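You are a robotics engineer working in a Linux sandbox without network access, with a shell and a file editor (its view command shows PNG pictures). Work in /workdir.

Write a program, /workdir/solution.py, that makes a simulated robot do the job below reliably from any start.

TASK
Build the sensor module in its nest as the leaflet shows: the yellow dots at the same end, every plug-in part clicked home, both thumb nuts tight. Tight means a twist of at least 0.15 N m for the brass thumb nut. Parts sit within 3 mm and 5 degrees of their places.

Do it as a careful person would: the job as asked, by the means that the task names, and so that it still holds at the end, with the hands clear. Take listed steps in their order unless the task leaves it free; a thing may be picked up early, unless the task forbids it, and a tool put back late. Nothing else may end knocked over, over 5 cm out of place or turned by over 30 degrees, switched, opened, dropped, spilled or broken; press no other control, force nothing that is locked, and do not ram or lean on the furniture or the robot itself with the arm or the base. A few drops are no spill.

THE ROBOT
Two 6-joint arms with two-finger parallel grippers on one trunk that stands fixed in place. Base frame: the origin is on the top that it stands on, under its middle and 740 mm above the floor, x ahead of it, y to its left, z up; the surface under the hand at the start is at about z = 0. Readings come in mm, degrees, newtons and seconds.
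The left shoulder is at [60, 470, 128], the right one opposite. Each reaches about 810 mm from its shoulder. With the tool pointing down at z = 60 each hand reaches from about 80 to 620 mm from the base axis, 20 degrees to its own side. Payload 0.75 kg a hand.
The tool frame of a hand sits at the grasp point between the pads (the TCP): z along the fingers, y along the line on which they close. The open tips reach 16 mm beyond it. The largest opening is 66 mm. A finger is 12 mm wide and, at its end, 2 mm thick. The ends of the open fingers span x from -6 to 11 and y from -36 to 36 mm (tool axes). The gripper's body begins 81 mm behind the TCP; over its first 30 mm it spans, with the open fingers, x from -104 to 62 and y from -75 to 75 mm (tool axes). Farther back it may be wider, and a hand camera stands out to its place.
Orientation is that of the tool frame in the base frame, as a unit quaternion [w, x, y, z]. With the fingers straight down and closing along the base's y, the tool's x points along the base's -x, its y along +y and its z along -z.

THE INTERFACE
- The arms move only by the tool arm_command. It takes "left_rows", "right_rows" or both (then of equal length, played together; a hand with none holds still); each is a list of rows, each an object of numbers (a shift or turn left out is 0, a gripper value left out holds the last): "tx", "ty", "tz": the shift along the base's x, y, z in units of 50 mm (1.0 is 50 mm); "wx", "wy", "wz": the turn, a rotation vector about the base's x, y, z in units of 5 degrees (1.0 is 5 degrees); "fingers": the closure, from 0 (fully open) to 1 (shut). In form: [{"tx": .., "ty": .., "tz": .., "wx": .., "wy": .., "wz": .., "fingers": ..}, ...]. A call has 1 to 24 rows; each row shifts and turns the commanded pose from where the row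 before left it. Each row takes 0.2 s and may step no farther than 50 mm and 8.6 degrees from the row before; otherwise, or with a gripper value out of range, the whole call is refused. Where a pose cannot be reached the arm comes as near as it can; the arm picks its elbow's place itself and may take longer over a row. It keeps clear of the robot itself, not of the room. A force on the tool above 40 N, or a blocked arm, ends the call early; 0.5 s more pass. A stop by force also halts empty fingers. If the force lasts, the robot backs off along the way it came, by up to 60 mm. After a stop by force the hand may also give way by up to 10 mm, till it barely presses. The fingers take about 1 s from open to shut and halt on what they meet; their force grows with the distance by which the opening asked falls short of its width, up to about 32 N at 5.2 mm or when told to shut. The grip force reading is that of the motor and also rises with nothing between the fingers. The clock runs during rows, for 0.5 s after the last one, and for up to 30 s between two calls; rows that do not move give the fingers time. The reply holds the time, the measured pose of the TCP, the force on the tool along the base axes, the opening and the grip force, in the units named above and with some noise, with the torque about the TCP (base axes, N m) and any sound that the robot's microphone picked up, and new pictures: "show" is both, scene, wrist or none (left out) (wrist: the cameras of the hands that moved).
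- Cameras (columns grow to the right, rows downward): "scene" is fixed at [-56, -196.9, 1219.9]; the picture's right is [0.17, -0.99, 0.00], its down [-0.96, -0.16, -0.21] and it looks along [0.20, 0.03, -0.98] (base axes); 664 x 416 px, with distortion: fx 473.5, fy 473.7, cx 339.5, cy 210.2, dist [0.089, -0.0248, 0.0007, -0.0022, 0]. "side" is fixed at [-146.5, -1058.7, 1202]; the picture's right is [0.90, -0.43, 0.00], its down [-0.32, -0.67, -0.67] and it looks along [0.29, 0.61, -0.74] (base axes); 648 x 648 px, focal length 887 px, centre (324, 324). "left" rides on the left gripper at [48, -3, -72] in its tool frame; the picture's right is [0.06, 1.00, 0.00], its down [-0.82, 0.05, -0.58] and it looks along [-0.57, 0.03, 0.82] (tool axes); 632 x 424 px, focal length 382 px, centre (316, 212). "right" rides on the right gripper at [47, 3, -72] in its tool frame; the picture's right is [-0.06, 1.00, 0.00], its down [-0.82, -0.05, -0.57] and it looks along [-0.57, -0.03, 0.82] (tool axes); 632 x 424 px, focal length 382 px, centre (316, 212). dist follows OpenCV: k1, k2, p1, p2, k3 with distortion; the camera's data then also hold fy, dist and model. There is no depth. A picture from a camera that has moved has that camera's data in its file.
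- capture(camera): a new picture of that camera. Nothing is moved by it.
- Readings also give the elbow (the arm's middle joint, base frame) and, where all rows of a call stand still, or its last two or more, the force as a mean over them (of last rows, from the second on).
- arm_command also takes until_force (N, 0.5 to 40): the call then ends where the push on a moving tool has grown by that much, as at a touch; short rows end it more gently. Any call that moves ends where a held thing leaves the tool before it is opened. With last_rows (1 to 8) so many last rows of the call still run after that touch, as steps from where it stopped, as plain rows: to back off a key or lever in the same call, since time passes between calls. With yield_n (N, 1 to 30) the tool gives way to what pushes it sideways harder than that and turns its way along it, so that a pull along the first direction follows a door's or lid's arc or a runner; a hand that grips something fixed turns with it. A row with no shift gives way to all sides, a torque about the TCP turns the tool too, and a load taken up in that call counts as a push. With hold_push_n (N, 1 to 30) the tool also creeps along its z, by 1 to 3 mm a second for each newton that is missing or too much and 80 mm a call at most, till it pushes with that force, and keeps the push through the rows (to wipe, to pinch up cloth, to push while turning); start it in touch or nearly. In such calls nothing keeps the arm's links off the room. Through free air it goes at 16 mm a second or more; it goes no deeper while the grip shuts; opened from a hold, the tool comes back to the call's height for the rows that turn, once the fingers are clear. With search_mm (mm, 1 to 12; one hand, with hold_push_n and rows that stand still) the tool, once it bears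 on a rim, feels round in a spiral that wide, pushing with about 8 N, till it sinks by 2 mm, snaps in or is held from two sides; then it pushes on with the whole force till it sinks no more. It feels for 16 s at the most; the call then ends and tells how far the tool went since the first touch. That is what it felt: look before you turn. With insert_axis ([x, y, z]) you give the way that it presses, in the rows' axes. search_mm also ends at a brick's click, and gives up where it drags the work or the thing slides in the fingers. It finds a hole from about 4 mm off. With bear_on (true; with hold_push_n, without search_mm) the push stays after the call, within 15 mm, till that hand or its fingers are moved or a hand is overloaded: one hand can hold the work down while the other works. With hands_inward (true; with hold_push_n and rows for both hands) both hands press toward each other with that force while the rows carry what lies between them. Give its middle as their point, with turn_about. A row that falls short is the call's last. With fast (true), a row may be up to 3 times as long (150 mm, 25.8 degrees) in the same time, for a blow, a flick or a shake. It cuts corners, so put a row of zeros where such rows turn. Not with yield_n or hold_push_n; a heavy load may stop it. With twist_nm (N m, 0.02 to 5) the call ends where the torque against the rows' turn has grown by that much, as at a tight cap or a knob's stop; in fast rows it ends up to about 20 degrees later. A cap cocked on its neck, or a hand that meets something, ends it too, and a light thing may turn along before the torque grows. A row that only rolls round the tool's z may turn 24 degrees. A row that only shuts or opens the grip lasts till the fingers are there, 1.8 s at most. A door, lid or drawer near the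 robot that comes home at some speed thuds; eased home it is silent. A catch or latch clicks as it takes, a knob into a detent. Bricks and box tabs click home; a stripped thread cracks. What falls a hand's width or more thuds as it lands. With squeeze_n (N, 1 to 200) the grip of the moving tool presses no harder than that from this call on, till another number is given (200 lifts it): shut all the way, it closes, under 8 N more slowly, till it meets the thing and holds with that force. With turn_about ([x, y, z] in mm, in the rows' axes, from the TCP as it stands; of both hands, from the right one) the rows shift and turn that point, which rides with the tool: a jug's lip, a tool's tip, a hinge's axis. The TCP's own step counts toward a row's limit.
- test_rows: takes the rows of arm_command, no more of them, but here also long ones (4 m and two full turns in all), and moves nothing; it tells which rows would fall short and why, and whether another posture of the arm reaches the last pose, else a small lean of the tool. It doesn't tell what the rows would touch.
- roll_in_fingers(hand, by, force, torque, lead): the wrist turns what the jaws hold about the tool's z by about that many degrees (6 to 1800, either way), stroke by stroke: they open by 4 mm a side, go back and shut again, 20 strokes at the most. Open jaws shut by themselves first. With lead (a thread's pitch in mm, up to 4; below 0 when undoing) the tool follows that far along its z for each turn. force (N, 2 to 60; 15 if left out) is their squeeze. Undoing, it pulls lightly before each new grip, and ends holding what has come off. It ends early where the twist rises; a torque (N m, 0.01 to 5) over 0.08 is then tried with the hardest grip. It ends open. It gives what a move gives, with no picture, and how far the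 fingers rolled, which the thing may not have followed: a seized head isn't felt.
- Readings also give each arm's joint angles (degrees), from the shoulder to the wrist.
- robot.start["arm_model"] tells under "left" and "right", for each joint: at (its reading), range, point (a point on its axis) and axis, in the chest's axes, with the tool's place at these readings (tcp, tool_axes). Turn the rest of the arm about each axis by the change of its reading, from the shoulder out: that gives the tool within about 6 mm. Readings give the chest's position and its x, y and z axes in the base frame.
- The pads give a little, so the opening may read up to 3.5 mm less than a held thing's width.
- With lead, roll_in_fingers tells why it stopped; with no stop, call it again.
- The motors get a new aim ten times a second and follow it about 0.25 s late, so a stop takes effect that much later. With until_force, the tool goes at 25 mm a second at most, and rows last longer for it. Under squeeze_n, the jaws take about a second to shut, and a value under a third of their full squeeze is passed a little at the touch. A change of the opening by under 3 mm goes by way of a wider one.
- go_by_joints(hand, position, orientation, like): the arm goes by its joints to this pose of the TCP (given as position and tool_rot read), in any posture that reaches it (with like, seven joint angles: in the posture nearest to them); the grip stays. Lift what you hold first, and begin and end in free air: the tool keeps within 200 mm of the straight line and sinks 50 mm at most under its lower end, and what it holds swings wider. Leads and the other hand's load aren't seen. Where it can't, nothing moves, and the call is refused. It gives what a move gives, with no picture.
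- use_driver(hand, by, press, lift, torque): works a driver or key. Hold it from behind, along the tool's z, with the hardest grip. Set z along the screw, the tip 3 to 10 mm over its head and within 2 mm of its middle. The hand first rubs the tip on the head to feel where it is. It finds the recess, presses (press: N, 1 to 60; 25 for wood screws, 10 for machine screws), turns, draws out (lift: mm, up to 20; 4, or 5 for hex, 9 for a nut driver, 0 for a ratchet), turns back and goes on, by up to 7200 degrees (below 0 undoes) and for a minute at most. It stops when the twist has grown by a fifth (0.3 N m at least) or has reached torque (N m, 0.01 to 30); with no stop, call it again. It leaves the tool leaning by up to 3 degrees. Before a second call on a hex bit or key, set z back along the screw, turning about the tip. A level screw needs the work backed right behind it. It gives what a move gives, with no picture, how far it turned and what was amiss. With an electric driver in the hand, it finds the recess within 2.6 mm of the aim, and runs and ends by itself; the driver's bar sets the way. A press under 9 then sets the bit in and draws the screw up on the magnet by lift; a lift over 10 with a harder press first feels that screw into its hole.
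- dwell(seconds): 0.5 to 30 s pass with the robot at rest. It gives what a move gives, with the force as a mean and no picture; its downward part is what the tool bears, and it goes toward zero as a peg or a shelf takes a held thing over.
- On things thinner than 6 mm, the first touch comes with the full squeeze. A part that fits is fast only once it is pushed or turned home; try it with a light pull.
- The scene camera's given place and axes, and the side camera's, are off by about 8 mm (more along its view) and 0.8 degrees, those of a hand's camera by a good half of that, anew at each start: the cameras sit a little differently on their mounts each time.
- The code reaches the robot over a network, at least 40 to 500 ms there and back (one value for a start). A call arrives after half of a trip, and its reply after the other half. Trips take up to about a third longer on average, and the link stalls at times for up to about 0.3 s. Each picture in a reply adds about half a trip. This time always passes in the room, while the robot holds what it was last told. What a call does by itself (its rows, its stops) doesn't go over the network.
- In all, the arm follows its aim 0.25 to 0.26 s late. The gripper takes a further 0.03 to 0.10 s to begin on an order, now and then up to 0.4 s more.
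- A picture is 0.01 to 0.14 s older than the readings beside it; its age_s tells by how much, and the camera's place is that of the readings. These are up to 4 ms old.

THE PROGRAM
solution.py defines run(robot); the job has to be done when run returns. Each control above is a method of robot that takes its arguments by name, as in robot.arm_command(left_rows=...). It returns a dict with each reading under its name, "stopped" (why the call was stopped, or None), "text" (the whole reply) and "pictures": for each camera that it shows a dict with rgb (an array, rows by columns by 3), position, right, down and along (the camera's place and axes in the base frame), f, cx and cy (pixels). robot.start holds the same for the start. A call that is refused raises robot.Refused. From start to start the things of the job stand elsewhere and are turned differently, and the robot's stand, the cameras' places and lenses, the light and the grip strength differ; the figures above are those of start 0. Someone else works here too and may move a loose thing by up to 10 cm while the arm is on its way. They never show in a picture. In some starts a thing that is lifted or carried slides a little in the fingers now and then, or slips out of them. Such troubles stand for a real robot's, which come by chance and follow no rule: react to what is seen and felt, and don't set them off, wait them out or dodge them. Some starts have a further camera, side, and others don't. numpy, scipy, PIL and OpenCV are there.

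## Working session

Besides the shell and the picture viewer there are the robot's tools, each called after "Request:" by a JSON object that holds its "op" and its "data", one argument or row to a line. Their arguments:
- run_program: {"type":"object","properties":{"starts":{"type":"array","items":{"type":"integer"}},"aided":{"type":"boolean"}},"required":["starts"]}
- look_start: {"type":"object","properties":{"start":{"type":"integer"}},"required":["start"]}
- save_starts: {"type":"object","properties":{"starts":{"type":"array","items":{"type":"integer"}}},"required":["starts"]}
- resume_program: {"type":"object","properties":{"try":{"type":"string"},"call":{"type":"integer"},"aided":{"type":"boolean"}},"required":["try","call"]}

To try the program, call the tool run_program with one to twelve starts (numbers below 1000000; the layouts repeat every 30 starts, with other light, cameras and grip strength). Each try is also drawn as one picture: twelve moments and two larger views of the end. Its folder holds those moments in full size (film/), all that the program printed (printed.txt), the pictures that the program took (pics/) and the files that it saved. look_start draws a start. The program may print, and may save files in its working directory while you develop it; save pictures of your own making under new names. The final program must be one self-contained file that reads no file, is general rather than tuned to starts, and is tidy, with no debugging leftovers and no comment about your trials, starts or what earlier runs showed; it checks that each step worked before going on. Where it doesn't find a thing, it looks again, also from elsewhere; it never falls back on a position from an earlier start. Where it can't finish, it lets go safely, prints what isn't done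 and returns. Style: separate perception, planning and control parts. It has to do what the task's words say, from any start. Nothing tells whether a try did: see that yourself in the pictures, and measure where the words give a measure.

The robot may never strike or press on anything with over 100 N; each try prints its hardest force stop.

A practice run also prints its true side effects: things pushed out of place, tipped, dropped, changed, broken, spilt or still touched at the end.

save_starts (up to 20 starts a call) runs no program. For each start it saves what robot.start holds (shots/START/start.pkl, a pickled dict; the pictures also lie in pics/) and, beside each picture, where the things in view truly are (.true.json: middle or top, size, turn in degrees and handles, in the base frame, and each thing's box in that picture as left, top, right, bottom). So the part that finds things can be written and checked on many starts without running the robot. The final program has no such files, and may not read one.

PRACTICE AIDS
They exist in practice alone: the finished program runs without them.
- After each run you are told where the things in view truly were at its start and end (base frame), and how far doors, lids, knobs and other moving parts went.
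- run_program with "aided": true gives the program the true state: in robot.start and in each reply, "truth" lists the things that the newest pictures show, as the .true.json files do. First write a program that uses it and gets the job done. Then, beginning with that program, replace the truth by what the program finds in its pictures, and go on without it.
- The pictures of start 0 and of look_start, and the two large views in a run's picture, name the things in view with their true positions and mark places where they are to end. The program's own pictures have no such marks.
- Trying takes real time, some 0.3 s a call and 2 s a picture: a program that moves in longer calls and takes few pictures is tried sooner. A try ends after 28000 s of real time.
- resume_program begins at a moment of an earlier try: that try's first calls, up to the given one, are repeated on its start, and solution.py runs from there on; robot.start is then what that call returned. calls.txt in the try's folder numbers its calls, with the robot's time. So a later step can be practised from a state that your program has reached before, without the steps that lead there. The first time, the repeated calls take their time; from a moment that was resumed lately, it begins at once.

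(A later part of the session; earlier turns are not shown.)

```bash
cd /workdir; cat src/d3_grasps.py; sed -n '/def wedged/,$p' src/c5_parts.py
```

```text
# =============================================================================
# Planning: grasps, and regrasps by way of the bench
# =============================================================================

def endwise(length):
    return [(axis, length, (0, 0, length / 2)) for axis in (Z, -Z)]


NUT_WIDTH = 24.0
FLAT = ("fuse", *CARD_COLOURS)
# for each kind: the axis along which the fingers close, the width there and the point between the pads
GRIPS = {"board": [(axis, width, (-9.5, 0, PCB + 5.9)) for axis, width in ((Y, 29.0), (-Y, 29.0), (X, 46.6), (-X, 46.6))],
         "cover": [(Y, 57.2, (0, 0, 42))],
         "spacer": [(Y, 12.0, (0, 0, 8.6)), *endwise(SPACER_HEIGHT)],
         "nut": [(Y, NUT_WIDTH, (0, 0, 12)), *endwise(16.0)],
         "plug": [(Y, 28.0, (0, 0, 16)), (X, 13.0, (0, 0, 16)), *endwise(23.0)],
         "relay": [(Y, 28.0, (0, 0, 21)), (X, 13.9, (0, 0, 21)), *endwise(31.0)],
         "fuse": [(Y, 26.0, (0, 0, 17)), (X, 8.7, (0, 0, 17)), *endwise(25.0)],
         **{kind: [(Y, 27.7, (0, 0, 22)), (X, 6.7, (0, 0, 25)), *endwise(31.0)] for kind in CARD_COLOURS}}
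ANGLES = np.array([base + more for base in (0, 90, 180, 270) for more in (-48, -30, -20, -10, 0, 10, 20, 30, -42, -36, 36)])
# by how much the fingers may open beyond a part's width, and the cost of that; they have less room between sockets
SPARES, SPARES_BETWEEN_SOCKETS = ((14, 0.0), (7, 0.8)), ((5, 3.0),)
MARGIN_COST = {0: 7.0, 2: 2.5, 4: 1.0, 6: 0.7, 7: 0.4, 11: 0.1, 14: 0.0, 16: 0.0}


@dataclass
class Hold:
    """A way for an arm to hold a part that has a given pose."""
    arm: object
    key: tuple
    tool: np.ndarray
    width: float
    opening: float
    cost: float


@functools.lru_cache(maxsize=None)
def grasps(kind):
    """All poses of the tool in a part's frame, each with its name and the width that it grips."""
    found = []
    for (number, (axis, width, point)), angle in itertools.product(enumerate(GRIPS[kind]), ANGLES):
        along = turn(axis * angle) @ -(X if axis[2] else Z)
        rotation = np.stack([np.cross(axis, along), axis, along], 1)
        found.append(((number, angle), pose(point - rotation @ PAD, rotation), width))
    return found


def likenesses(kind, frame):
    """The poses of a part that can't be told from this one."""
    if kind == "board":
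        return [frame]
    if kind not in ROUND:
        return [frame, frame @ flat_pose(0, 0, 0, 180)]
    level = frame @ flat_pose(0, 0, 0, heading(frame[2, :2]))
    frames = [level @ flat_pose(0, 0, 0, yaw) for yaw in range(0, 360, 20 if abs(frame[2, 2]) > 0.9 else 180)]
    if kind == "spacer":
        frames += [other @ pose(Z * SPACER_HEIGHT, turn(Y * 180)) for other in frames]
    return frames


def nearest_likeness(kind, goal, frame):
    """Of the poses that look like the goal, the one turned most like the frame."""
    best = max(likenesses(kind, goal), key=lambda other: np.sum(other[:3, :3] * frame[:3, :3]))
    return best @ flat_pose(0, 0, 0, heading(frame[:3, 0] @ best[:3, :3])) if kind in ROUND else best


def pinched(kind, hold, grasp):
    """A part's pose in the tool frame after the closing fingers have centred it."""
    axis, _, point = map(np.array, GRIPS[kind][hold.key[1]])
    across = grasp[1, :3]
    face = across * ([1, 1, 0] if kind in ROUND and not axis[2] else np.abs(axis))
    return pose(apply(grasp, point) * [1, 0, 1], grasp[:3, :3] @ swing(face, across)) @ pose(-point)


def rising(tool):
    """The direction nearest to the vertical in which the open fingers can leave a part."""
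    return unit(Z - tool[:3, 1] * tool[2, 1])


def assess(arm, tool, width, spares, terrain):
    """The best opening for a grasp and how awkward that grasp is, or None if it can't be made."""
    postures = []
    for height in (0, 32):
        postures.append(arm.kinematics.solve(shifted(tool, rising(tool) * height)))
        if postures[-1] is None:
            return None
    crowding, options = max(12 - own_room(arm.kinematics, tool), 0), []
    for spare, doubt in spares:
        opening = min(width + spare, OPEN)
        room = terrain.room(tool, width, opening)
        if room >= 0:
            options.append((MARGIN_COST[room] + doubt, opening))
        if room >= 7:
            break
    if not options or crowding > 26:
        return None
    cost, opening = min(options)
    strain = max(1 - min(map(arm.kinematics.room, postures)) / 12, 0) + max(48 - postures[0][2], 0) / 15
    return opening, cost + 2 * strain + (crowding / 5) ** 2 + (angle_between(tool[:3, 2], -Z) / 25) ** 2


def seating_cost(arm, tool, thing):
    """What makes a hold poor for putting a part in: a stretched arm, a slanting view, a nut seen from the module."""
    sight = -tool[:3, :3] @ arm.mount[:3, 3]
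    turned_away = thing.kind == "nut" and (1 + unit(sight[:2]) @ thing.frame[:2, 0])
    stretch = max(50 - arm.kinematics.solve(tool)[2], 0)
    return stretch / 4 + max(angle_between(sight, -Z) - 55, 0) / 3 + turned_away


def settled(tool, width, terrain):
    """A grasp raised just so far that the fingertips stay off what the part rests on."""
    tips = apply(tool, finger_points(width, width + 7))
    tips = tips[tips[:, 2] < tips[:, 2].min() + 6]
    return shifted(tool, Z * np.clip((terrain.heights(tips)[0] + 1.0 - tips[:, 2]).max(), 0, 50))


def holds(arms, thing, terrain, seated=False):
    """The best hold of each arm for each grasp of a part; when seated, only grasps that can put it in."""
    most_tilt = 32 if seated and thing.kind not in FLAT else 51
    best = {}
    for frame in likenesses(thing.kind, thing.frame):
        for name, grasp, width in grasps(thing.kind):
            tool = frame @ grasp
            if -tool[2, 2] < np.cos(np.radians(most_tilt)) or abs(tool[2, 1]) > 0.7 or (seated and not grasp[1, 1]):
                continue
            raised = settled(tool, width, terrain)
            lift = raised[2, 3] - tool[2, 3]
            if lift > (1.0 if seated else 6.0 if thing.kind in ROUND else 5.0):
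                continue
            spares = SPARES_BETWEEN_SOCKETS if thing.kind == "board" and not grasp[1, 1] else SPARES
            for arm in arms:
                verdict, key = assess(arm, raised, width, spares, terrain), (arm.side, *name)
                if verdict:
                    cost = verdict[1] + 0.1 * lift + 2 * abs(grasp[2, 1]) + (seating_cost(arm, raised, thing) if seated else 0)
                    if key not in best or cost < best[key].cost:
                        best[key] = Hold(arm, key, raised, width, verdict[0], cost)
    return best


def screwing_pose(arms, nut, outward):
    """An arm and the upright pose of its tool from which it can turn a seated nut both ways."""
    options = []
    for arm, yaw in itertools.product(arms, (0, 180)):
        tool = pose(nut * [1, 1, 0] + Z * (NUT_SEAT + 24.5), turn(Z * (heading(outward) + yaw)) @ turn(X * 180))
        joints = arm.kinematics.solve(tool)
        if joints is not None and abs(joints[5]) < 135:
            options.append((yaw / 180 + 2 * max(1 - arm.kinematics.room(joints) / 12, 0) + 0.5 * arms.index(arm), arm, tool))
    if not options:
        raise Setback("no hand can turn the nut")
    return min(options, key=lambda option: option[0])[1:]


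def leverage(tray, pulled, pressed):
    """How many times harder than a pull on the tray a press must be, for it not to tip over any of its edges."""
    edges = np.array([tray.solid.low[:2], tray.solid.high[:2]])
    pulled, pressed = (np.abs(apply(inverse(tray.frame), point)[:2] - edges) for point in (pulled, pressed))
    return (pulled / pressed).max()


def presses(arm, tray, place, terrain):
    """The poses in which an arm's shut fingers can hold the tray down against a pull at a place, each with its cost."""
    low, high = tray.solid.low[:2] + 8, tray.solid.high[:2] - 8
    for tip in apply(tray.frame, face_points([*low, TRAY_TOP], [high[0], low[1], TRAY_TOP], [low[0], high[1], TRAY_TOP], 13)):
        ratio = leverage(tray, place, tip)
        if ratio > 1.7 or not 45 < norm(tip - place) < 110:
            continue
        for lean, aside, roll in itertools.product((33, 46), (-15, 0, 15), (0, 90, -90)):
            rotation = tool_down(heading(tip - arm.kinematics.shoulder) + aside, lean) @ turn(Z * roll)
            tool = pose(tip - rotation @ [PAD[0], 0, TIP], rotation)
            joints = arm.kinematics.solve(tool)
            if joints is not None and terrain.room(shifted(tool, 6 * Z), 0.0, 0.0) >= 4:
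                gap = min(Thing("hand", tool).distance(place + 100 * Z)[0], 80)
                yield 8 * ratio + max(60 - joints[2], 0) / 10 + abs(aside) / 30 - gap / 10, tool


def plan_pull(arms, thing, tray, bench):
    """For a wedged part: the arm that holds the tray down, the pose of its tool, and the other arm's hold of the part."""
    terrain, plans = Terrain(bench.things), []
    for helper, puller in (arms, arms[::-1]):
        for cost, tool in sorted(presses(helper, tray, thing.middle, terrain), key=lambda press: press[0])[:25]:
            narrowed = Terrain(bench.without(thing) + [Thing("hand", tool)])
            plans += [(cost + hold.cost, helper, tool, hold) for hold in holds([puller], thing, narrowed).values()
                      if leeway(puller.kinematics, overhead(puller.kinematics, hold.tool, NOTHING), narrowed, NOTHING) >= 0]
    if not plans:
        raise Setback(f"the {thing.kind} is wedged, and there is no room to hold the tray down")
    return min(plans, key=lambda plan: plan[0])[1:]


def link(takes, gives):
    """The cheapest pair of holds with the same grasp: cost, hold to take and hold to give."""
    pairs = [(takes[key].cost + gives[key].cost, takes[key], gives[key]) for key in takes if key in gives]
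    return min(pairs, key=lambda pair: pair[0], default=(np.inf, None, None))


@dataclass
class Move:
    """One carry of a part: how it is taken, how it is let go, and its pose then."""
    take: Hold
    give: Hold
    goal: np.ndarray
    final: bool


def plan_move(arms, kind, takes, seat, terrain, spots, straight=True):
    """The next carry on a part's way to its seat: straight there, or to the bench for a better grasp."""
    seats = holds(arms, Thing(kind, seat), terrain, seated=True)
    cost, take, give = link(takes, seats) if straight else (np.inf, None, None)
    plans = [(cost, Move(take, give, seat, True))]
    stages = []
    turns = [entry for entry in resting_turns(kind) if entry[2] < 3]
    for level, rests in enumerate((turns[:1], turns[1:]) if kind not in LARGE else (turns[:1],)):
        if min(plan[0] for plan in plans) < 5 + 14 * level + 4 * (kind == "fuse"):
            break
        for (rotation, period, _), spot in itertools.product(rests, spots):
            for yaw in range(0, 360 if kind == "board" else period, 30):
                frame = resting(kind, turn(Z * yaw) @ rotation, *spot, 0.0)
                if terrain.heights(spanned(Thing(kind, frame)))[3].max() == 0:
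                    gives = holds(arms, Thing(kind, frame), terrain)
                    stages.append((link(gives, seats)[0] + 4, gives, frame))
        useful = sorted(stages, key=lambda stage: stage[0])[:30]
        for rest, gives, frame in stages:
            rest = min([rest] + [link(gives, onward)[0] + 4 + later for later, onward, _ in useful])
            cost, take, give = link(takes, gives)
            plans.append((cost + (rest if straight else min(rest, 50)), Move(take, give, frame, False)))
    for cost, move in sorted(plans, key=lambda plan: plan[0])[:12]:
        if np.isfinite(cost) and passable(move, kind, terrain):
            return move
    raise Setback(f"no grasp brings the {kind} to its place")


def passable(move, kind, terrain):
    """Whether there is a free way for a carry."""
    kinematics, load = move.take.arm.kinematics, apply(inverse(move.give.tool), spanned(Thing(kind, move.goal)))
    with contextlib.suppress(Setback):
        return bool(route(kinematics, *(overhead(kinematics, hold.tool, load) for hold in (move.take, move.give)), terrain, load))
    return False


def spanned(thing):
    """Points all over a thing's underside."""
    low, high = thing.solid.low, thing.solid.high
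    return np.vstack([thing.corners, apply(thing.frame, face_points(low, [high[0], *low[1:]], [low[0], high[1], low[2]], 8))])


def free_spots(bench, terrain, count=4):
    """Bare places on the bench, with the most room around them, that lie apart from each other."""
    step = int(Mosaic.CELL)
    bare = ndimage.binary_closing(bench.bare, np.ones((3, 3))) & (terrain.layers[0, ::step, ::step] == 0)
    room = ndimage.distance_transform_edt(bare) * step
    places = np.stack(np.indices(room.shape), -1) * step + AREA_LOW
    reaches = np.array([np.linalg.norm(places - shoulder[:2], axis=2) for shoulder in bench.shoulders])
    room[(reaches.min(0) < 250) | (reaches.min(0) > 540) | (places[..., 0] < 60) | (places[..., 0] > 480)] = 0
    spots = []
    for number in range(count):
        liking = np.minimum(room, 70) - 0.02 * np.abs(reaches.min(0) - 380)
        liking -= 0.5 * (reaches.max(0) - 560).clip(0) if number < 2 else 0.1 * (reaches[0] - 480).clip(0)
        cell = np.unravel_index(np.where(room > 28, liking, -np.inf).argmax(), room.shape)
        if room[cell] > 28:
            spots.append(places[cell])
            room[np.linalg.norm(places - places[cell], axis=2) < 110] = 0
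    return spots


@dataclass
class Seat:
    """Where a part belongs: its pose on the thing that takes it, and how far above that they first meet.

    For a nut it also counts the strokes made so far, and how often its twist has stopped the hand.
    """
    kind: str
    on: str
    frame: np.ndarray
    entry: float
    strokes: int = 0
    stops: int = 0


def leaflet_steps():
    """The seats in the leaflet's order; of two like parts, the one that is harder to get at comes first."""
    sockets = {kind: [Seat(kind, "board", pose((x, 0, SOCKET_TOP - NOSE)), NOSE) for other, x, *_ in SOCKETS if other == kind]
               for kind, *_ in SOCKETS}
    return [*(Seat("spacer", "housing", pose((x, y, HOUSING_TOP)), POST_TOP - HOUSING_TOP) for x, y in POSTS),
            Seat("board", "housing", pose(Z * (HOUSING_TOP + SPACER_HEIGHT)), POST_TOP - HOUSING_TOP - SPACER_HEIGHT),
            *(sockets[kind][0] for kind in (*CARD_COLOURS, "relay")), *sockets["fuse"][::-1], *sockets["plug"],
            Seat("cover", "housing", pose(Z * HOUSING_TOP), STUD_TOP - HOUSING_TOP),
            *(Seat("nut", "module", flat_pose(x, 0, THREAD_TOP, 180 * (x < 0)), STUD_TOP - THREAD_TOP) for x in STUDS)]
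def wedged(thing, tray):
    """Whether a ring-shaped part stands in the walls of one of the tray's holders."""
    place, holders = apply(inverse(tray.frame), thing.middle)[:2], np.array(HOLDERS)
    return thing.kind in ROUND and bool((np.abs(place - holders[:, :2]) < holders[:, 2:] / 2 + 3).all(1).any())


@dataclass
class Blob:
    colour: str
    pixels: np.ndarray
    place: np.ndarray
    floor: float
    range: float


def find_blobs(view, large):
    """Patches of a part's colour and size that none of the large things accounts for."""
    masks, blobs = colour_masks(view.smooth), []
    for colour in KINDS_OF_COLOUR:
        mask = cv2.morphologyEx((masks[colour] & ~view.hidden).astype(np.uint8), cv2.MORPH_OPEN, np.ones((2, 2), np.uint8))
        count, labels, stats, centres = cv2.connectedComponentsWithStats(
            cv2.morphologyEx(mask, cv2.MORPH_CLOSE, np.ones((5, 5), np.uint8)))
        for label in np.flatnonzero(stats[1:, 4] >= 12) + 1:
            floor = floor_under(view.at_height(centres[label], 18.0), large)
            place = view.at_height(centres[label], floor + 10.0)
            scale = view.depth(place) / view.focal
            if not (50 < stats[label, 4] * scale ** 2 < 1900 and stats[label, 2:4].max() * scale < 62):
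                continue
            pixels = np.argwhere(labels == label)[:, ::-1]
            if colour == "white" and np.percentile(view.smooth[pixels[:, 1], pixels[:, 0], 0], 90) < 128:
                continue
            hiding = [thing for thing in large if thing.kind not in ("tray", "arm base")]
            covered = cast(hiding, view.eye, view.rays(pixels[::len(pixels) // 30 + 1]))[3] >= 0
            ring = np.round(view.project(place * [1, 1, 0] + 36 * RING)).astype(int)
            ring = ring[view.sees(ring)]
            ring = ring[cast(large, view.eye, view.rays(ring))[3] < 0]
            if covered.mean() < 0.6 and (floor > 0 or masks["bench"][ring[:, 1], ring[:, 0]].sum() >= 0.4 * len(ring)):
                whole = view.sees(pixels[:, None] + 2 * CUBE[::2, :2]).all()
                slant = max(angle_between(view.eye - place, Z) - 35, 0)
                blobs.append(Blob(colour, pixels, place, floor, norm(view.eye - place) + 10 * slant + 500 * (not whole)))
    return blobs


def guesses(view, blob, kind):
    """For each way of resting, the poses whose coloured outline is most like the blob: misfit, rarity and thing."""
    solid = SHAPES[kind]
    coloured = np.concatenate([hull for hull, piece in zip(solid.hulls, solid.pieces)
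                               if piece.colour == solid.pieces[0].colour])
    extents = (blob.pixels @ FAN).max(0) + 0.5
    for rotation, period, rarity in resting_turns(kind):
        ranked = []
        for yaw in range(0, period, 15):
            frame = resting(kind, turn(Z * yaw) @ rotation, *blob.place[:2], blob.floor)
            misses = extents - (view.project(apply(frame, coloured)) @ FAN).max(0)
            shift = FAN @ misses * 2 / len(misses)
            middle = apply(frame, solid.middle)
            frame = shifted(frame, view.at_height(view.project(middle) + shift, middle[2]) - middle)
            ranked.append((np.std(misses - shift @ FAN) + 0.3 * abs(misses.mean()), yaw, frame))
        ranked.sort(key=lambda entry: entry[0])
        taken = []
        for miss, yaw, frame in ranked:
            if len(taken) < max(period // 90, 1) and all(abs(wrapped(yaw - other, period)) > 50 for other in taken):
                taken.append(yaw)
                yield miss * view.depth(blob.place) / view.focal, rarity, Thing(kind, frame)


def unlikeness(view, thing, others, pixels):
    """How badly the picture agrees at these pixels with the thing being there; each face has its own shading."""
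    _, colour, gloss, owner = cast([thing, *others], view.eye, view.rays(pixels))
    steps = contrast(view.smooth[pixels[:, 1], pixels[:, 0]], colour)
    faces = np.unique((colour / 12).round() @ [1, 32, 1024], return_inverse=True)[1]
    means = np.stack([np.bincount(faces, step) for step in steps.T], 1) / np.bincount(faces)[:, None]
    leeway = np.where(owner[:, None] == 0, [0.35, 0.3, 0.2, 0.45], [0.25, 0.1, 0.1, 0.1])
    leeway[gloss, 0] = 0.7
    steps -= 0.9 * means[faces].clip(-leeway, leeway)
    return float((np.linalg.norm(steps, axis=1) - 0.08).clip(0, 0.6).mean())


def surroundings(view, middle, radius):
    size = radius * view.focal / view.depth(middle)
    steps = np.linspace(-size, size, 36)
    grid = np.stack(np.meshgrid(steps, steps), -1).reshape(-1, 2)
    pixels = np.round(grid[np.hypot(*grid.T) <= size] + view.project(middle)).astype(int)
    return pixels[view.sees(pixels)]


RESTING, LEANING = (4, 4, 0.7, 0.7, 0.7, 10), (4, 4, 4, 7, 7, 5)


def which_way_up(view, nut):
    """The pose of a nut that seems to stand upright: on its head, its dark bore shows higher above its rim."""
    heights = np.arange(10, 28, 0.5)
    discs = 2.7 * RING + heights[:, None, None] * Z
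    brightness = view.colours(view.project(apply(nut.frame, discs)))[..., :2].mean((1, 2))
    if heights[brightness.argmin()] < 18.7:
        return nut.frame
    frame = nut.frame @ pose(Z * 16, turn(Y * 180))
    rim = apply(frame, Z * 11)
    return shifted(frame, view.at_height(view.project(apply(nut.frame, Z * 11)), rim[2]) - rim)


def propped(view, thing, others):
    """The poses in which a part may lean on the edge of the tray, if it cuts into that when it lies flat."""
    foot = thing.corners * [1, 1, 0] + 3 * Z
    for tray in others:
        if tray.kind == "tray" and thing.corners[:, 2].min() < 3 and tray.distance(foot).min() < -1:
            uphill = unit(-tray.distance(foot.mean(0) + 10 * RING) @ RING)
            for angle in (12, 24):
                frame = pose(thing.middle, turn(np.cross(uphill, Z) * angle)) @ pose(-thing.middle) @ thing.frame
                yield thing.at(grounded(view, thing, frame))


def grounded(view, thing, frame):
    """A pose moved along the line of sight, so far that the part doesn't sink below where it rests now."""
    sight, sunk = thing.middle - view.eye, thing.corners[:, 2].min() - thing.at(frame).corners[:, 2].min()
    return shifted(frame, sight * max(sunk, 0) / sight[2])


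def identify(view, blob, others, tries=10):
    """The part that a blob most likely is, in its likeliest pose."""
    options = sorted((guess for kind in KINDS_OF_COLOUR[blob.colour] for guess in guesses(view, blob, kind)),
                     key=lambda guess: guess[0] + 0.3 * guess[1])
    others = overlapping(view, options[0][2], others, 30)
    pixels = surroundings(view, blob.place, norm(options[0][2].solid.high - options[0][2].solid.low) / 2 + 1)

    def judged(guess, rarity):
        fit = fit_thing(view, guess, RESTING, others, reaches=(6, 4))
        doubt = unlikeness(view, guess.at(fit.frame), others, pixels) + 0.08 * (1 - fit.support) + 0.01 * rarity
        return Thing(guess.kind, fit.frame, doubt, blob.range)

    results = []
    for miss, rarity, guess in options[:tries]:
        if miss < 2 * options[0][0] + 1.5:
            results.append(judged(guess, rarity))
            results += [judged(leaning, rarity) for leaning in propped(view, results[-1], others)]
    thing = min(results, key=lambda thing: thing.doubt)
    if thing.kind == "nut" and thing.frame[2, 2] > 0.9:
        thing.frame = which_way_up(view, thing)
    return thing


def refit(view, thing, others):
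    """A part's exact pose in a near view: resting as it was, or leaning if the picture says so."""
    flat = fit_thing(view, thing, RESTING, others, reaches=(18, 9, 5, 4))
    leaning = fit_thing(view, thing.at(flat.frame), LEANING, others, reaches=(10, 6, 4))
    if leaning.support < flat.support + 0.04 or angle_between(leaning.frame[2, :3], flat.frame[2, :3]) < 3:
        return flat
    return replace(leaning, frame=grounded(view, thing, leaning.frame))
```

```bash
cd /workdir; cat src/d2_clearance.py; cat dev/spy.py dev/drive.py dev/harness.py
```

```text
# =============================================================================
# Planning: room for the hand
# =============================================================================

def face_points(a, b, c, gap):
    """A grid of points on the parallelogram with the corner a and its neighbours b and c."""
    a, b, c = np.array([a, b, c], float)
    u, v = (np.linspace(0, 1, int(norm(end - a) / gap) + 2) for end in (b, c))
    return (a + u[:, None, None] * (b - a) + v[:, None] * (c - a)).reshape(-1, 3)


PASSING_HEIGHT = 105.0
NOTHING = np.zeros((0, 3))
BODY_POINTS = np.concatenate([
    face_points((-104, -32, -86), (-104, 32, -86), (-30, -32, -84), 15),
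    face_points((-104, -32, -110), (-104, 32, -110), (-100, -32, -135), 20),
    face_points((-30, -76, -81), (-30, 76, -81), (36, -76, -81), 20),
    face_points((61, -18, -62), (61, 18, -62), (34, -18, -81), 12),
    face_points((70, -18, -78), (70, 18, -78), (60, -18, -108), 14),
    face_points((-45, -45, -200), (-45, 45, -200), (45, -45, -200), 45)])
CORE_POINTS = np.array(list(itertools.product((-15, 15), (-46, -23, 0, 23, 46), (-39, -115))))


@functools.lru_cache(maxsize=None)
def finger_points(width, opening):
    """Points on the fingers in all places between two openings, in the tool frame."""
    points = []
    for side, back in itertools.product((1, -1), (0, 3, 7, 12, 18, 26, 36, 50, 66)):
        inner, outer = finger_corners(width, side, back), finger_corners(opening, side, back)
        points.append(face_points(inner[0], inner[2], outer[1], 3.5 + back / 6))
    return np.concatenate(points)


class Terrain:
    """How high things stand over each square millimetre, as they are and widened by some margins."""

    MARGINS = (0, 2, 4, 7, 11, 16)
    TALL = 255

    def __init__(self, things, unknown=None):
        heights = np.zeros((AREA_HIGH - AREA_LOW).astype(int), np.uint8)
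        hulls = [apply(thing.frame, hull) for thing in things for hull in thing.solid.hulls]
        for hull in sorted(hulls, key=lambda hull: hull[:, 2].max()):
            corners = np.round(4 * (hull[:, :2] - AREA_LOW)[:, ::-1]).astype(np.int32)
            cv2.fillConvexPoly(heights, cv2.convexHull(corners), round(min(hull[:, 2].max(), self.TALL)), shift=2)
        if unknown is not None:
            heights = np.maximum(heights, cv2.resize(unknown, heights.shape[::-1], interpolation=cv2.INTER_NEAREST))
        layers = [heights]
        for more in np.diff(self.MARGINS):
            layers.append(cv2.dilate(layers[-1], cv2.getStructuringElement(cv2.MORPH_ELLIPSE, (2 * more + 1,) * 2)))
        self.layers = np.array(layers)

    def heights(self, points):
        """The heights under points, one row for each margin."""
        cells = (points[:, :2] - AREA_LOW + 0.5).astype(int).clip(0, np.array(self.layers.shape[1:]) - 1)
        heights = self.layers[:, cells[:, 0], cells[:, 1]].astype(float)
        heights[heights == self.TALL] = np.inf
        return heights

    def margin(self, points):
        """The widest margin by which all the points clear everything; below zero if they don't."""
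        clear = int((self.heights(points) <= points[:, 2]).all(1).sum())
        return self.MARGINS[clear - 1] if clear else -1

    def room(self, tool, width, opening):
        """The margin that the hand has at a pose."""
        body = self.margin(apply(tool, BODY_POINTS) - 6 * Z) - 4
        return min(self.margin(apply(tool, finger_points(width, opening))), 2 * body)


def arm_points(kinematics, joints, carried):
    """Points on the underside of the forearm, the hand and what it carries."""
    elbow, wrist, _, tool = kinematics.chain(joints)
    fingers = finger_points(OPEN, OPEN)[::6]
    return np.vstack([np.linspace(elbow, wrist, 10) - 40 * Z, apply(tool, np.vstack([BODY_POINTS, fingers, carried]))])


def leeway(kinematics, joints, terrain, carried):
    """The margin that the arm and its load have in a posture."""
    load = apply(kinematics.forward(joints), carried) - kinematics.shoulder
    if (np.hypot(load[:, 0], load[:, 1]) < 105).any():
        return -1
    return terrain.margin(arm_points(kinematics, joints, carried) - 10 * Z)


def own_room(kinematics, tool):
    """About how far the gripper's body is from meeting the arm's own base."""
    points = apply(tool, CORE_POINTS) - kinematics.shoulder
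    return np.hypot(points[:, 0], points[:, 1]).min() - 126


def drawn_back(kinematics, joints, radius, height):
    """A posture with the same waist and roll, but with the hand upright, high and no farther out than `radius`."""
    reach = np.clip(norm((kinematics.forward(joints)[:3, 3] - kinematics.shoulder)[:2]), min(radius, 300), radius)
    posture = kinematics.solve(pose(kinematics.shoulder * [1, 1, 0] + [reach, 0, height], tool_down()))
    posture[[0, 5]] = joints[[0, 5]]
    return posture


def route(kinematics, begin, end, terrain, carried):
    """A path of joint angles between two raised postures that keeps clear of everything: straight, drawn back or round the front."""
    @functools.lru_cache(maxsize=None)
    def margin(first, last):
        count = int(np.abs(np.subtract(last, first)) @ [0.5, 0.5, 0.5, 0.2, 0.2, 0.2]) + 2
        return min(leeway(kinematics, joints, terrain, carried) for joints in np.linspace(first, last, count + 1)[1:])

    def paths():
        yield [end]
        for radius, height in ((480, 180), (380, 200), (300, 230), (220, 280)):
            first, last = (drawn_back(kinematics, joints, radius, height) for joints in (begin, end))
            yield from ([last, end], [first, end], [first, last, end])
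            for roll in (begin[5], end[5], -90.0, 90.0):
                yield [first, np.r_[first[:5], roll], np.r_[last[:5], roll], last, end]
        for angle in (12, 24):
            first, last = (np.r_[joints[0] - np.clip(joints[0], -angle, angle), joints[1:]] for joints in (begin, end))
            yield from ([last, end], [first, end], [first, last, end])

    most = min(leeway(kinematics, joints, terrain, carried) for joints in (begin, end))
    for needed in (min(most, 11), min(most, 2)):
        for path in paths():
            if all(margin(tuple(a), tuple(b)) >= max(needed, 0) for a, b in zip([begin, *path], path)):
                return path
    raise Setback("there is no free way for the hand")


def overhead(kinematics, tool, carried, least=0.0):
    """A posture above a pose: so high that the fingers and their load pass over the module, if that can be reached."""
    lowest = apply(tool, np.vstack([finger_points(OPEN, OPEN), carried]))[:, 2].min()
    for lift in np.linspace(max(PASSING_HEIGHT - lowest, least), 0, 12):
        joints = kinematics.solve(shifted(tool, Z * lift), reserve=0.3 * (lift > 0))
        if joints is not None:
            return joints
    raise Setback(f"{tool[:3, 3].round()} is out of reach")


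def viewpoint(arm, target, distance, terrain, spin=None):
    """A posture from which the hand's camera looks steeply at a place, or None; `spin` is the roll wished for."""
    kinematics, options = arm.kinematics, []
    sight = unit([-0.4, 0, 1])
    bearing = heading(target - kinematics.shoulder)
    for roll, lean in itertools.product(range(-150, 180, 30), range(-30, 60, 10)):
        rotation = tool_down(bearing, lean) @ turn(Z * roll)
        tool = pose(target - rotation @ (arm.mount[:3, 3] + distance * sight), rotation)
        slant, joints = angle_between(rotation @ sight, -Z), kinematics.solve(tool)
        if joints is not None and slant < 42:
            cost = (abs(slant - 24) / 10) ** 2 + abs(lean) / 30
            cost += np.abs(joints - arm.joints)[3:].max() / 60 if spin is None else abs(roll - spin) / 20
            options.append((cost, joints))
    for _, joints in sorted(options, key=lambda option: option[0]):
        if terrain.margin(arm_points(kinematics, joints, NOTHING) - 20 * Z) >= 16:
            return joints
    return None
def true(job,kind,near):
    T=[t for t in job.robot.last.get('truth',[]) if kind.split()[0] in t['name'] and 'rest' not in t['name'] and 'kit' not in t['name']]
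    if T: t=min(T,key=lambda t:norm(np.array(t['centre'])-near));say('  TRUE',t['centre'],'tilt',t['tilt'],'yaw',t['yaw'],t['foot_top_z'])
import resource
T0=time.time();JOB=[None];LIMIT=[4];TILT=[0];SOFT=[0];ASIDE=[0];SKIP=[3]
def _spy():
    g=globals();ft=g['fit_thing']
    def note(tag,view,thing,f,others,pv):
        d=difference(inverse(pv)@f.frame@inverse(thing.frame)@pv,np.eye(4));name=snap(view,[Thing(thing.kind,f.frame)],tag+'_'+thing.kind,[o for o in others if o is not thing])
        say('  fit',tag,thing.kind,f'sup{f.support:.2f} n{f.count}',d.round(1),name)
        pickle.dump(dict(n=JOB[0].robot.n,frame=view.frame,thing=(thing.kind,thing.frame,thing.light),others=[(o.kind,o.frame) for o in others if o is not thing],result=f.frame,pivot=pv),open('shots/'+name[:4]+'.fit','wb'))
    def fit_thing(view,thing,spread,others=(),pivot=None,reaches=(12,6,4)):
        f=ft(view,thing,spread,others,pivot,reaches);caller=sys._getframe(1).f_code.co_name
        if caller=='fit_base': caller='sight' if spread[2]==1 else 'rise'
        if caller not in('judged','locate','refit','fit_in_hand'): note(caller,view,thing,f,others,pose(thing.middle) if pivot is None else pivot)
        if caller=='confirm': true(JOB[0],thing.kind,thing.middle)
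        return f
    g['fit_thing']=fit_thing;rf=g['refit'];ih=g['fit_in_hand']
    def refit(view,thing,others):
        f=rf(view,thing,others);note('refit',view,thing,f,others,pose(thing.middle));return f
    def fit_in_hand(shot,thing,others):
        f=ih(shot,thing,others);note('hand',shot.view() if thing.kind in LARGE else shot.grip_view(),thing,f,others,shot.tool@pose(PAD));return f
    fo=Imprint.follow
    def follow(s,shot):
        M,l=fo(s,shot);d=difference(inverse(pose(PAD))@M@pose(PAD),np.eye(4));say(f'  follow l{l:.2f}',*([] if norm(d)<.01 else ['MOVED' if norm(d)>1.2 else '',d[[0,2,4]].round(1)]));return M,l
    Imprint.follow=follow;li=g['lean_in_socket']
    def lean_in_socket(view,thing,others):
        a=li(view,thing,others);say(f'  LEAN {a:.1f}');true(JOB[0],thing.kind,thing.middle);return a
    g['lean_in_socket']=lean_in_socket
    g['refit']=refit;g['fit_in_hand']=fit_in_hand;st=Arm.step
    def step(s,target,*a,**k): st(s,target,*a,**k);say('     miss',difference(s.tool,target))
    Arm.step=step;pm=g['plan_move'];tr=Arm.trace;HOME=[np.eye(4)]
    def trace(s,stations,**k):
        if stations[-1][1]<0: k['look']=True
        tr(s,stations,**k);say('     miss',difference(s.tool,HOME[0]),'H')
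        if stations[-1][1]<0: say('  PULL',stations[-1][1],s.tool[:3,3].round(1),JOB[0].robot.last['right_contact_force']);true(JOB[0],'spacer',s.tool[:3,3]);true(JOB[0],'red',s.tool[:3,3])
    Arm.trace=trace;en=Fitter.enter
    def enter(s,arm,home,seat):
        if TILT[0] and seat.on=='board': pv=s.bench.built_in('board').frame@seat.frame;TILT[0]*=-1;home=pv@pose(rotation=turn(Y*TILT[0]))@inverse(pv)@home
        HOME[0]=home;r=en(s,arm,home,seat);say('  ENTER',r,difference(arm.tool,home)[:3].round(1));return r
    Fitter.enter=enter;pr=Fitter.press;ca=Fitter.caught
    def press(s,arm,home):
        if SOFT[0] and sys._getframe(1).f_code.co_name=='put_in': say('  (press skipped)');return
        HOME[0]=home;pr(s,arm,home)
    def caught(s,*a): r=ca(s,*a);say('  CAUGHT',r);return r
    Fitter.press=press;Fitter.caught=caught;si=Fitter.sits;pi=Fitter.put_in;rng=np.random.default_rng()
    def sits(s,arm,home):
        r=si(s,arm,home);say('  SITS',r,s.held.kind,s.robot.n,'seat',(home@s.grasp)[:3,3].round(1));true(s,s.held.kind,(home@s.grasp)[:3,3]);return r
    def put_in(s,arm,home,seat,shot):
        if ASIDE[0] and seat.kind in ROUND and getattr(seat,'tried',0)<ASIDE[0]:
            seat.tried=getattr(seat,'tried',0)+1;d=rng.uniform(3,5.5)*turn(Z*rng.uniform(0,360))[:,0];say('  INJECT',d.round(1));home=shifted(home,d)
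        return pi(s,arm,home,seat,shot)
    Fitter.sits=sits;Fitter.put_in=put_in
    def plan_move(*a,**k):
        t=time.process_time();m=pm(*a,**k);say('  plan',m.take.key[0],*map(int,m.take.key[1:]),'final' if m.final else fmt(m.goal),f'cost{m.take.cost:.1f}+{m.give.cost:.1f} open{m.take.opening:.0f},{m.give.opening:.0f} tilt{angle_between(m.take.tool[:3,2],-Z):.0f},{angle_between(m.give.tool[:3,2],-Z):.0f} cpu{time.process_time()-t:.1f}');return m
    g['plan_move']=plan_move;fi=Job.fill;fd=Job.find;ins=Job.inspect;rc=Job.recover
    def fill(s,seat): JOB[0]=s;checkpoint(s,seat.kind);say('=====',seat.kind,f"t{s.robot.last['clock']:.0f} cpu{time.process_time():.0f} real{time.time()-T0:.0f} rss{resource.getrusage(0).ru_maxrss>>10}");NS[1]=0;fi(s,seat)
    def inspect(s,thing):
        r=ins(s,thing);a=s.active
        name=snap(a.shot().view(),[t for t in s.bench.loose if t.kind!='tray' and norm(t.middle-thing.middle)<200],'inspect_'+thing.kind)
        say('  inspected',thing.kind,r and (fmt(r.frame),round(r.doubt,2)),'was',thing.middle.round(),name);true(s,thing.kind,thing.middle);return r
    NS=[0,0]
    def recover(s,seat):
        say('SETBACK',sys.exc_info()[1]);NS[0]+=1;NS[1]+=1
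        rc(s,seat)
        if NS[0]>LIMIT[0]: raise RuntimeError('too many setbacks')
        if NS[1]>=SKIP[0]: raise LookupError('skip')
    Job.fill=fill;Job.inspect=inspect;Job.recover=recover
_spy()
def run(robot):
    S=int(os.getcwd().split('start')[-1]);cfg={};exec(open('/workdir/dev/cfg.py').read(),globals(),cfg)
    if robot.start['clock']>0: m=restore(robot,'/workdir/runs/'+cfg['RESUME'][S]);m.steps=cfg.get('RSTEPS',lambda s,S:s)(m.steps,S);sv=lambda s:None
    else: m=Job(Tap(robot));m.steps=cfg['STEPS'](m.steps,S);sv=Job.survey
    JOB[0]=m;ASIDE[0]=cfg.get('ASIDE',0)
    if cfg.get('LOOSE'): Job.fasten=lambda s,seat:None
    SOFT[0]=S in cfg.get('SOFT',());TILT[0]=cfg.get('TILT',{}).get(S,0);LIMIT[0]=cfg.get('LIMIT',4);Job.survey=lambda s:None
    try:
        sv(m);cfg.get('AFTER',lambda m,S:0)(m,S);SKIP[0]=cfg.get('SKIP',3)
        while m.steps:
            try: m.build()
            except LookupError as e:
                say('SKIP',m.steps[0].kind,e);print('SKIP',m.steps[0].kind,e)
                if m.steps.pop(0).kind in('board','cover'): break
        m.finish();say('DONE',f'real{time.time()-T0:.0f}')
    except Exception as e: say(traceback.format_exc());print(repr(e),'left',[s.kind for s in m.steps])
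# ---- development harness (not part of the final program)
import pickle,time,os,sys,traceback
np.set_printoptions(suppress=True,linewidth=200,precision=2)
LOG=open('log.txt','w')
def say(*a): print(*a,file=LOG,flush=True)
class Tap:
    def __init__(s,robot,n=0): s._r=robot;s.start=robot.start;s.Refused=robot.Refused;s.n=n;s.last=robot.start
    def __getstate__(s): return {'n':s.n}
    def __setstate__(s,d): s.__dict__.update(d)
    def __getattr__(s,n):
        if n.startswith('_'): raise AttributeError(n)
        f=getattr(s._r,n)
        def g(**k):
            s.n+=1;o=f(**k);s.last=o;side=k.get('hand') or k.get('camera') or ('left' if 'left_rows' in k else 'right')
            if side not in('left','right'): side='left'
            rows=k.get(side+'_rows',[]);extra=' '.join(l for l in o['text'].split('\n') if l and not any(l.startswith(p) for p in('left joints allow','right joints allow','clock','left_','right_','chest','Pict','pict','truth')))[:260]
            say(f"#{s.n} t{o['clock']:.1f} {n[:6]} {side[0]} r{len(rows)}",{a:b for a,b in k.items() if a not in('left_rows','right_rows','show','hand','position','orientation','like','camera')} or '',np.array(o[side+'_position']).round(1),'w',o[side+'_width'],'F',np.array(o[side+'_contact_force']).round(0),*(['Mz',o[side+'_moment'][2]] if abs(o[side+'_moment'][2])>0 and len(rows)>20 and 'fingers' in rows[0] and len(rows[0])==1 else []),o['stopped'] or '',extra)
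            if o.get('pictures'):
                os.makedirs('shots',exist_ok=True);pickle.dump({**o,'pictures':{c:{**p,'rgb':cv2.imencode('.png',p['rgb'])[1]} for c,p in o['pictures'].items()}},open(f'shots/{s.n}.pkl','wb'))
            return o
        return g
NPIC=[0]
def snap(view,things,tag,others=()):
    im=cv2.resize(np.ascontiguousarray(view.rgb.clip(0,255).astype(np.uint8)[...,::-1]),None,fx=2,fy=2,interpolation=cv2.INTER_CUBIC)
    for k,t in enumerate(things):
        for u,v in (outline(view,t,[o for o in list(others)+list(things) if o is not t]).pixels+.5)*2-.5: cv2.circle(im,(int(round(u*4)),int(round(v*4))),5,[(255,0,255),(0,255,255),(0,0,255)][k%3],-1,cv2.LINE_AA,2)
    NPIC[0]+=1;name=f'v{NPIC[0]:03d}_{tag}.jpg'.replace(' ','_');cv2.imwrite(name,np.ascontiguousarray(im[::-1,::-1]),[1,85]);return name
def fmt(F): return f"{F[:3,3].round(1)} tilt{angle_between(F[:3,2],Z):.1f} yaw{heading(F[:3,0]):.1f}"
class Pk(pickle.Pickler):
    def persistent_id(s,o): return o.__name__ if isinstance(o,type) and globals().get(o.__name__) is o and o.__module__==Tap.__module__ else None
class Un(pickle.Unpickler):
    def persistent_load(s,n): return globals()[n]
def checkpoint(job,tag):
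    Pk(open(f'ck_{job.robot.n}.pkl','wb')).dump(job);say('CHECKPOINT',job.robot.n,tag)
def restore(robot,path):
    job=Un(open(path,'rb')).load();tap=job.robot;tap._r=robot;tap.start=tap.last=robot.start;tap.Refused=robot.Refused;return job
```

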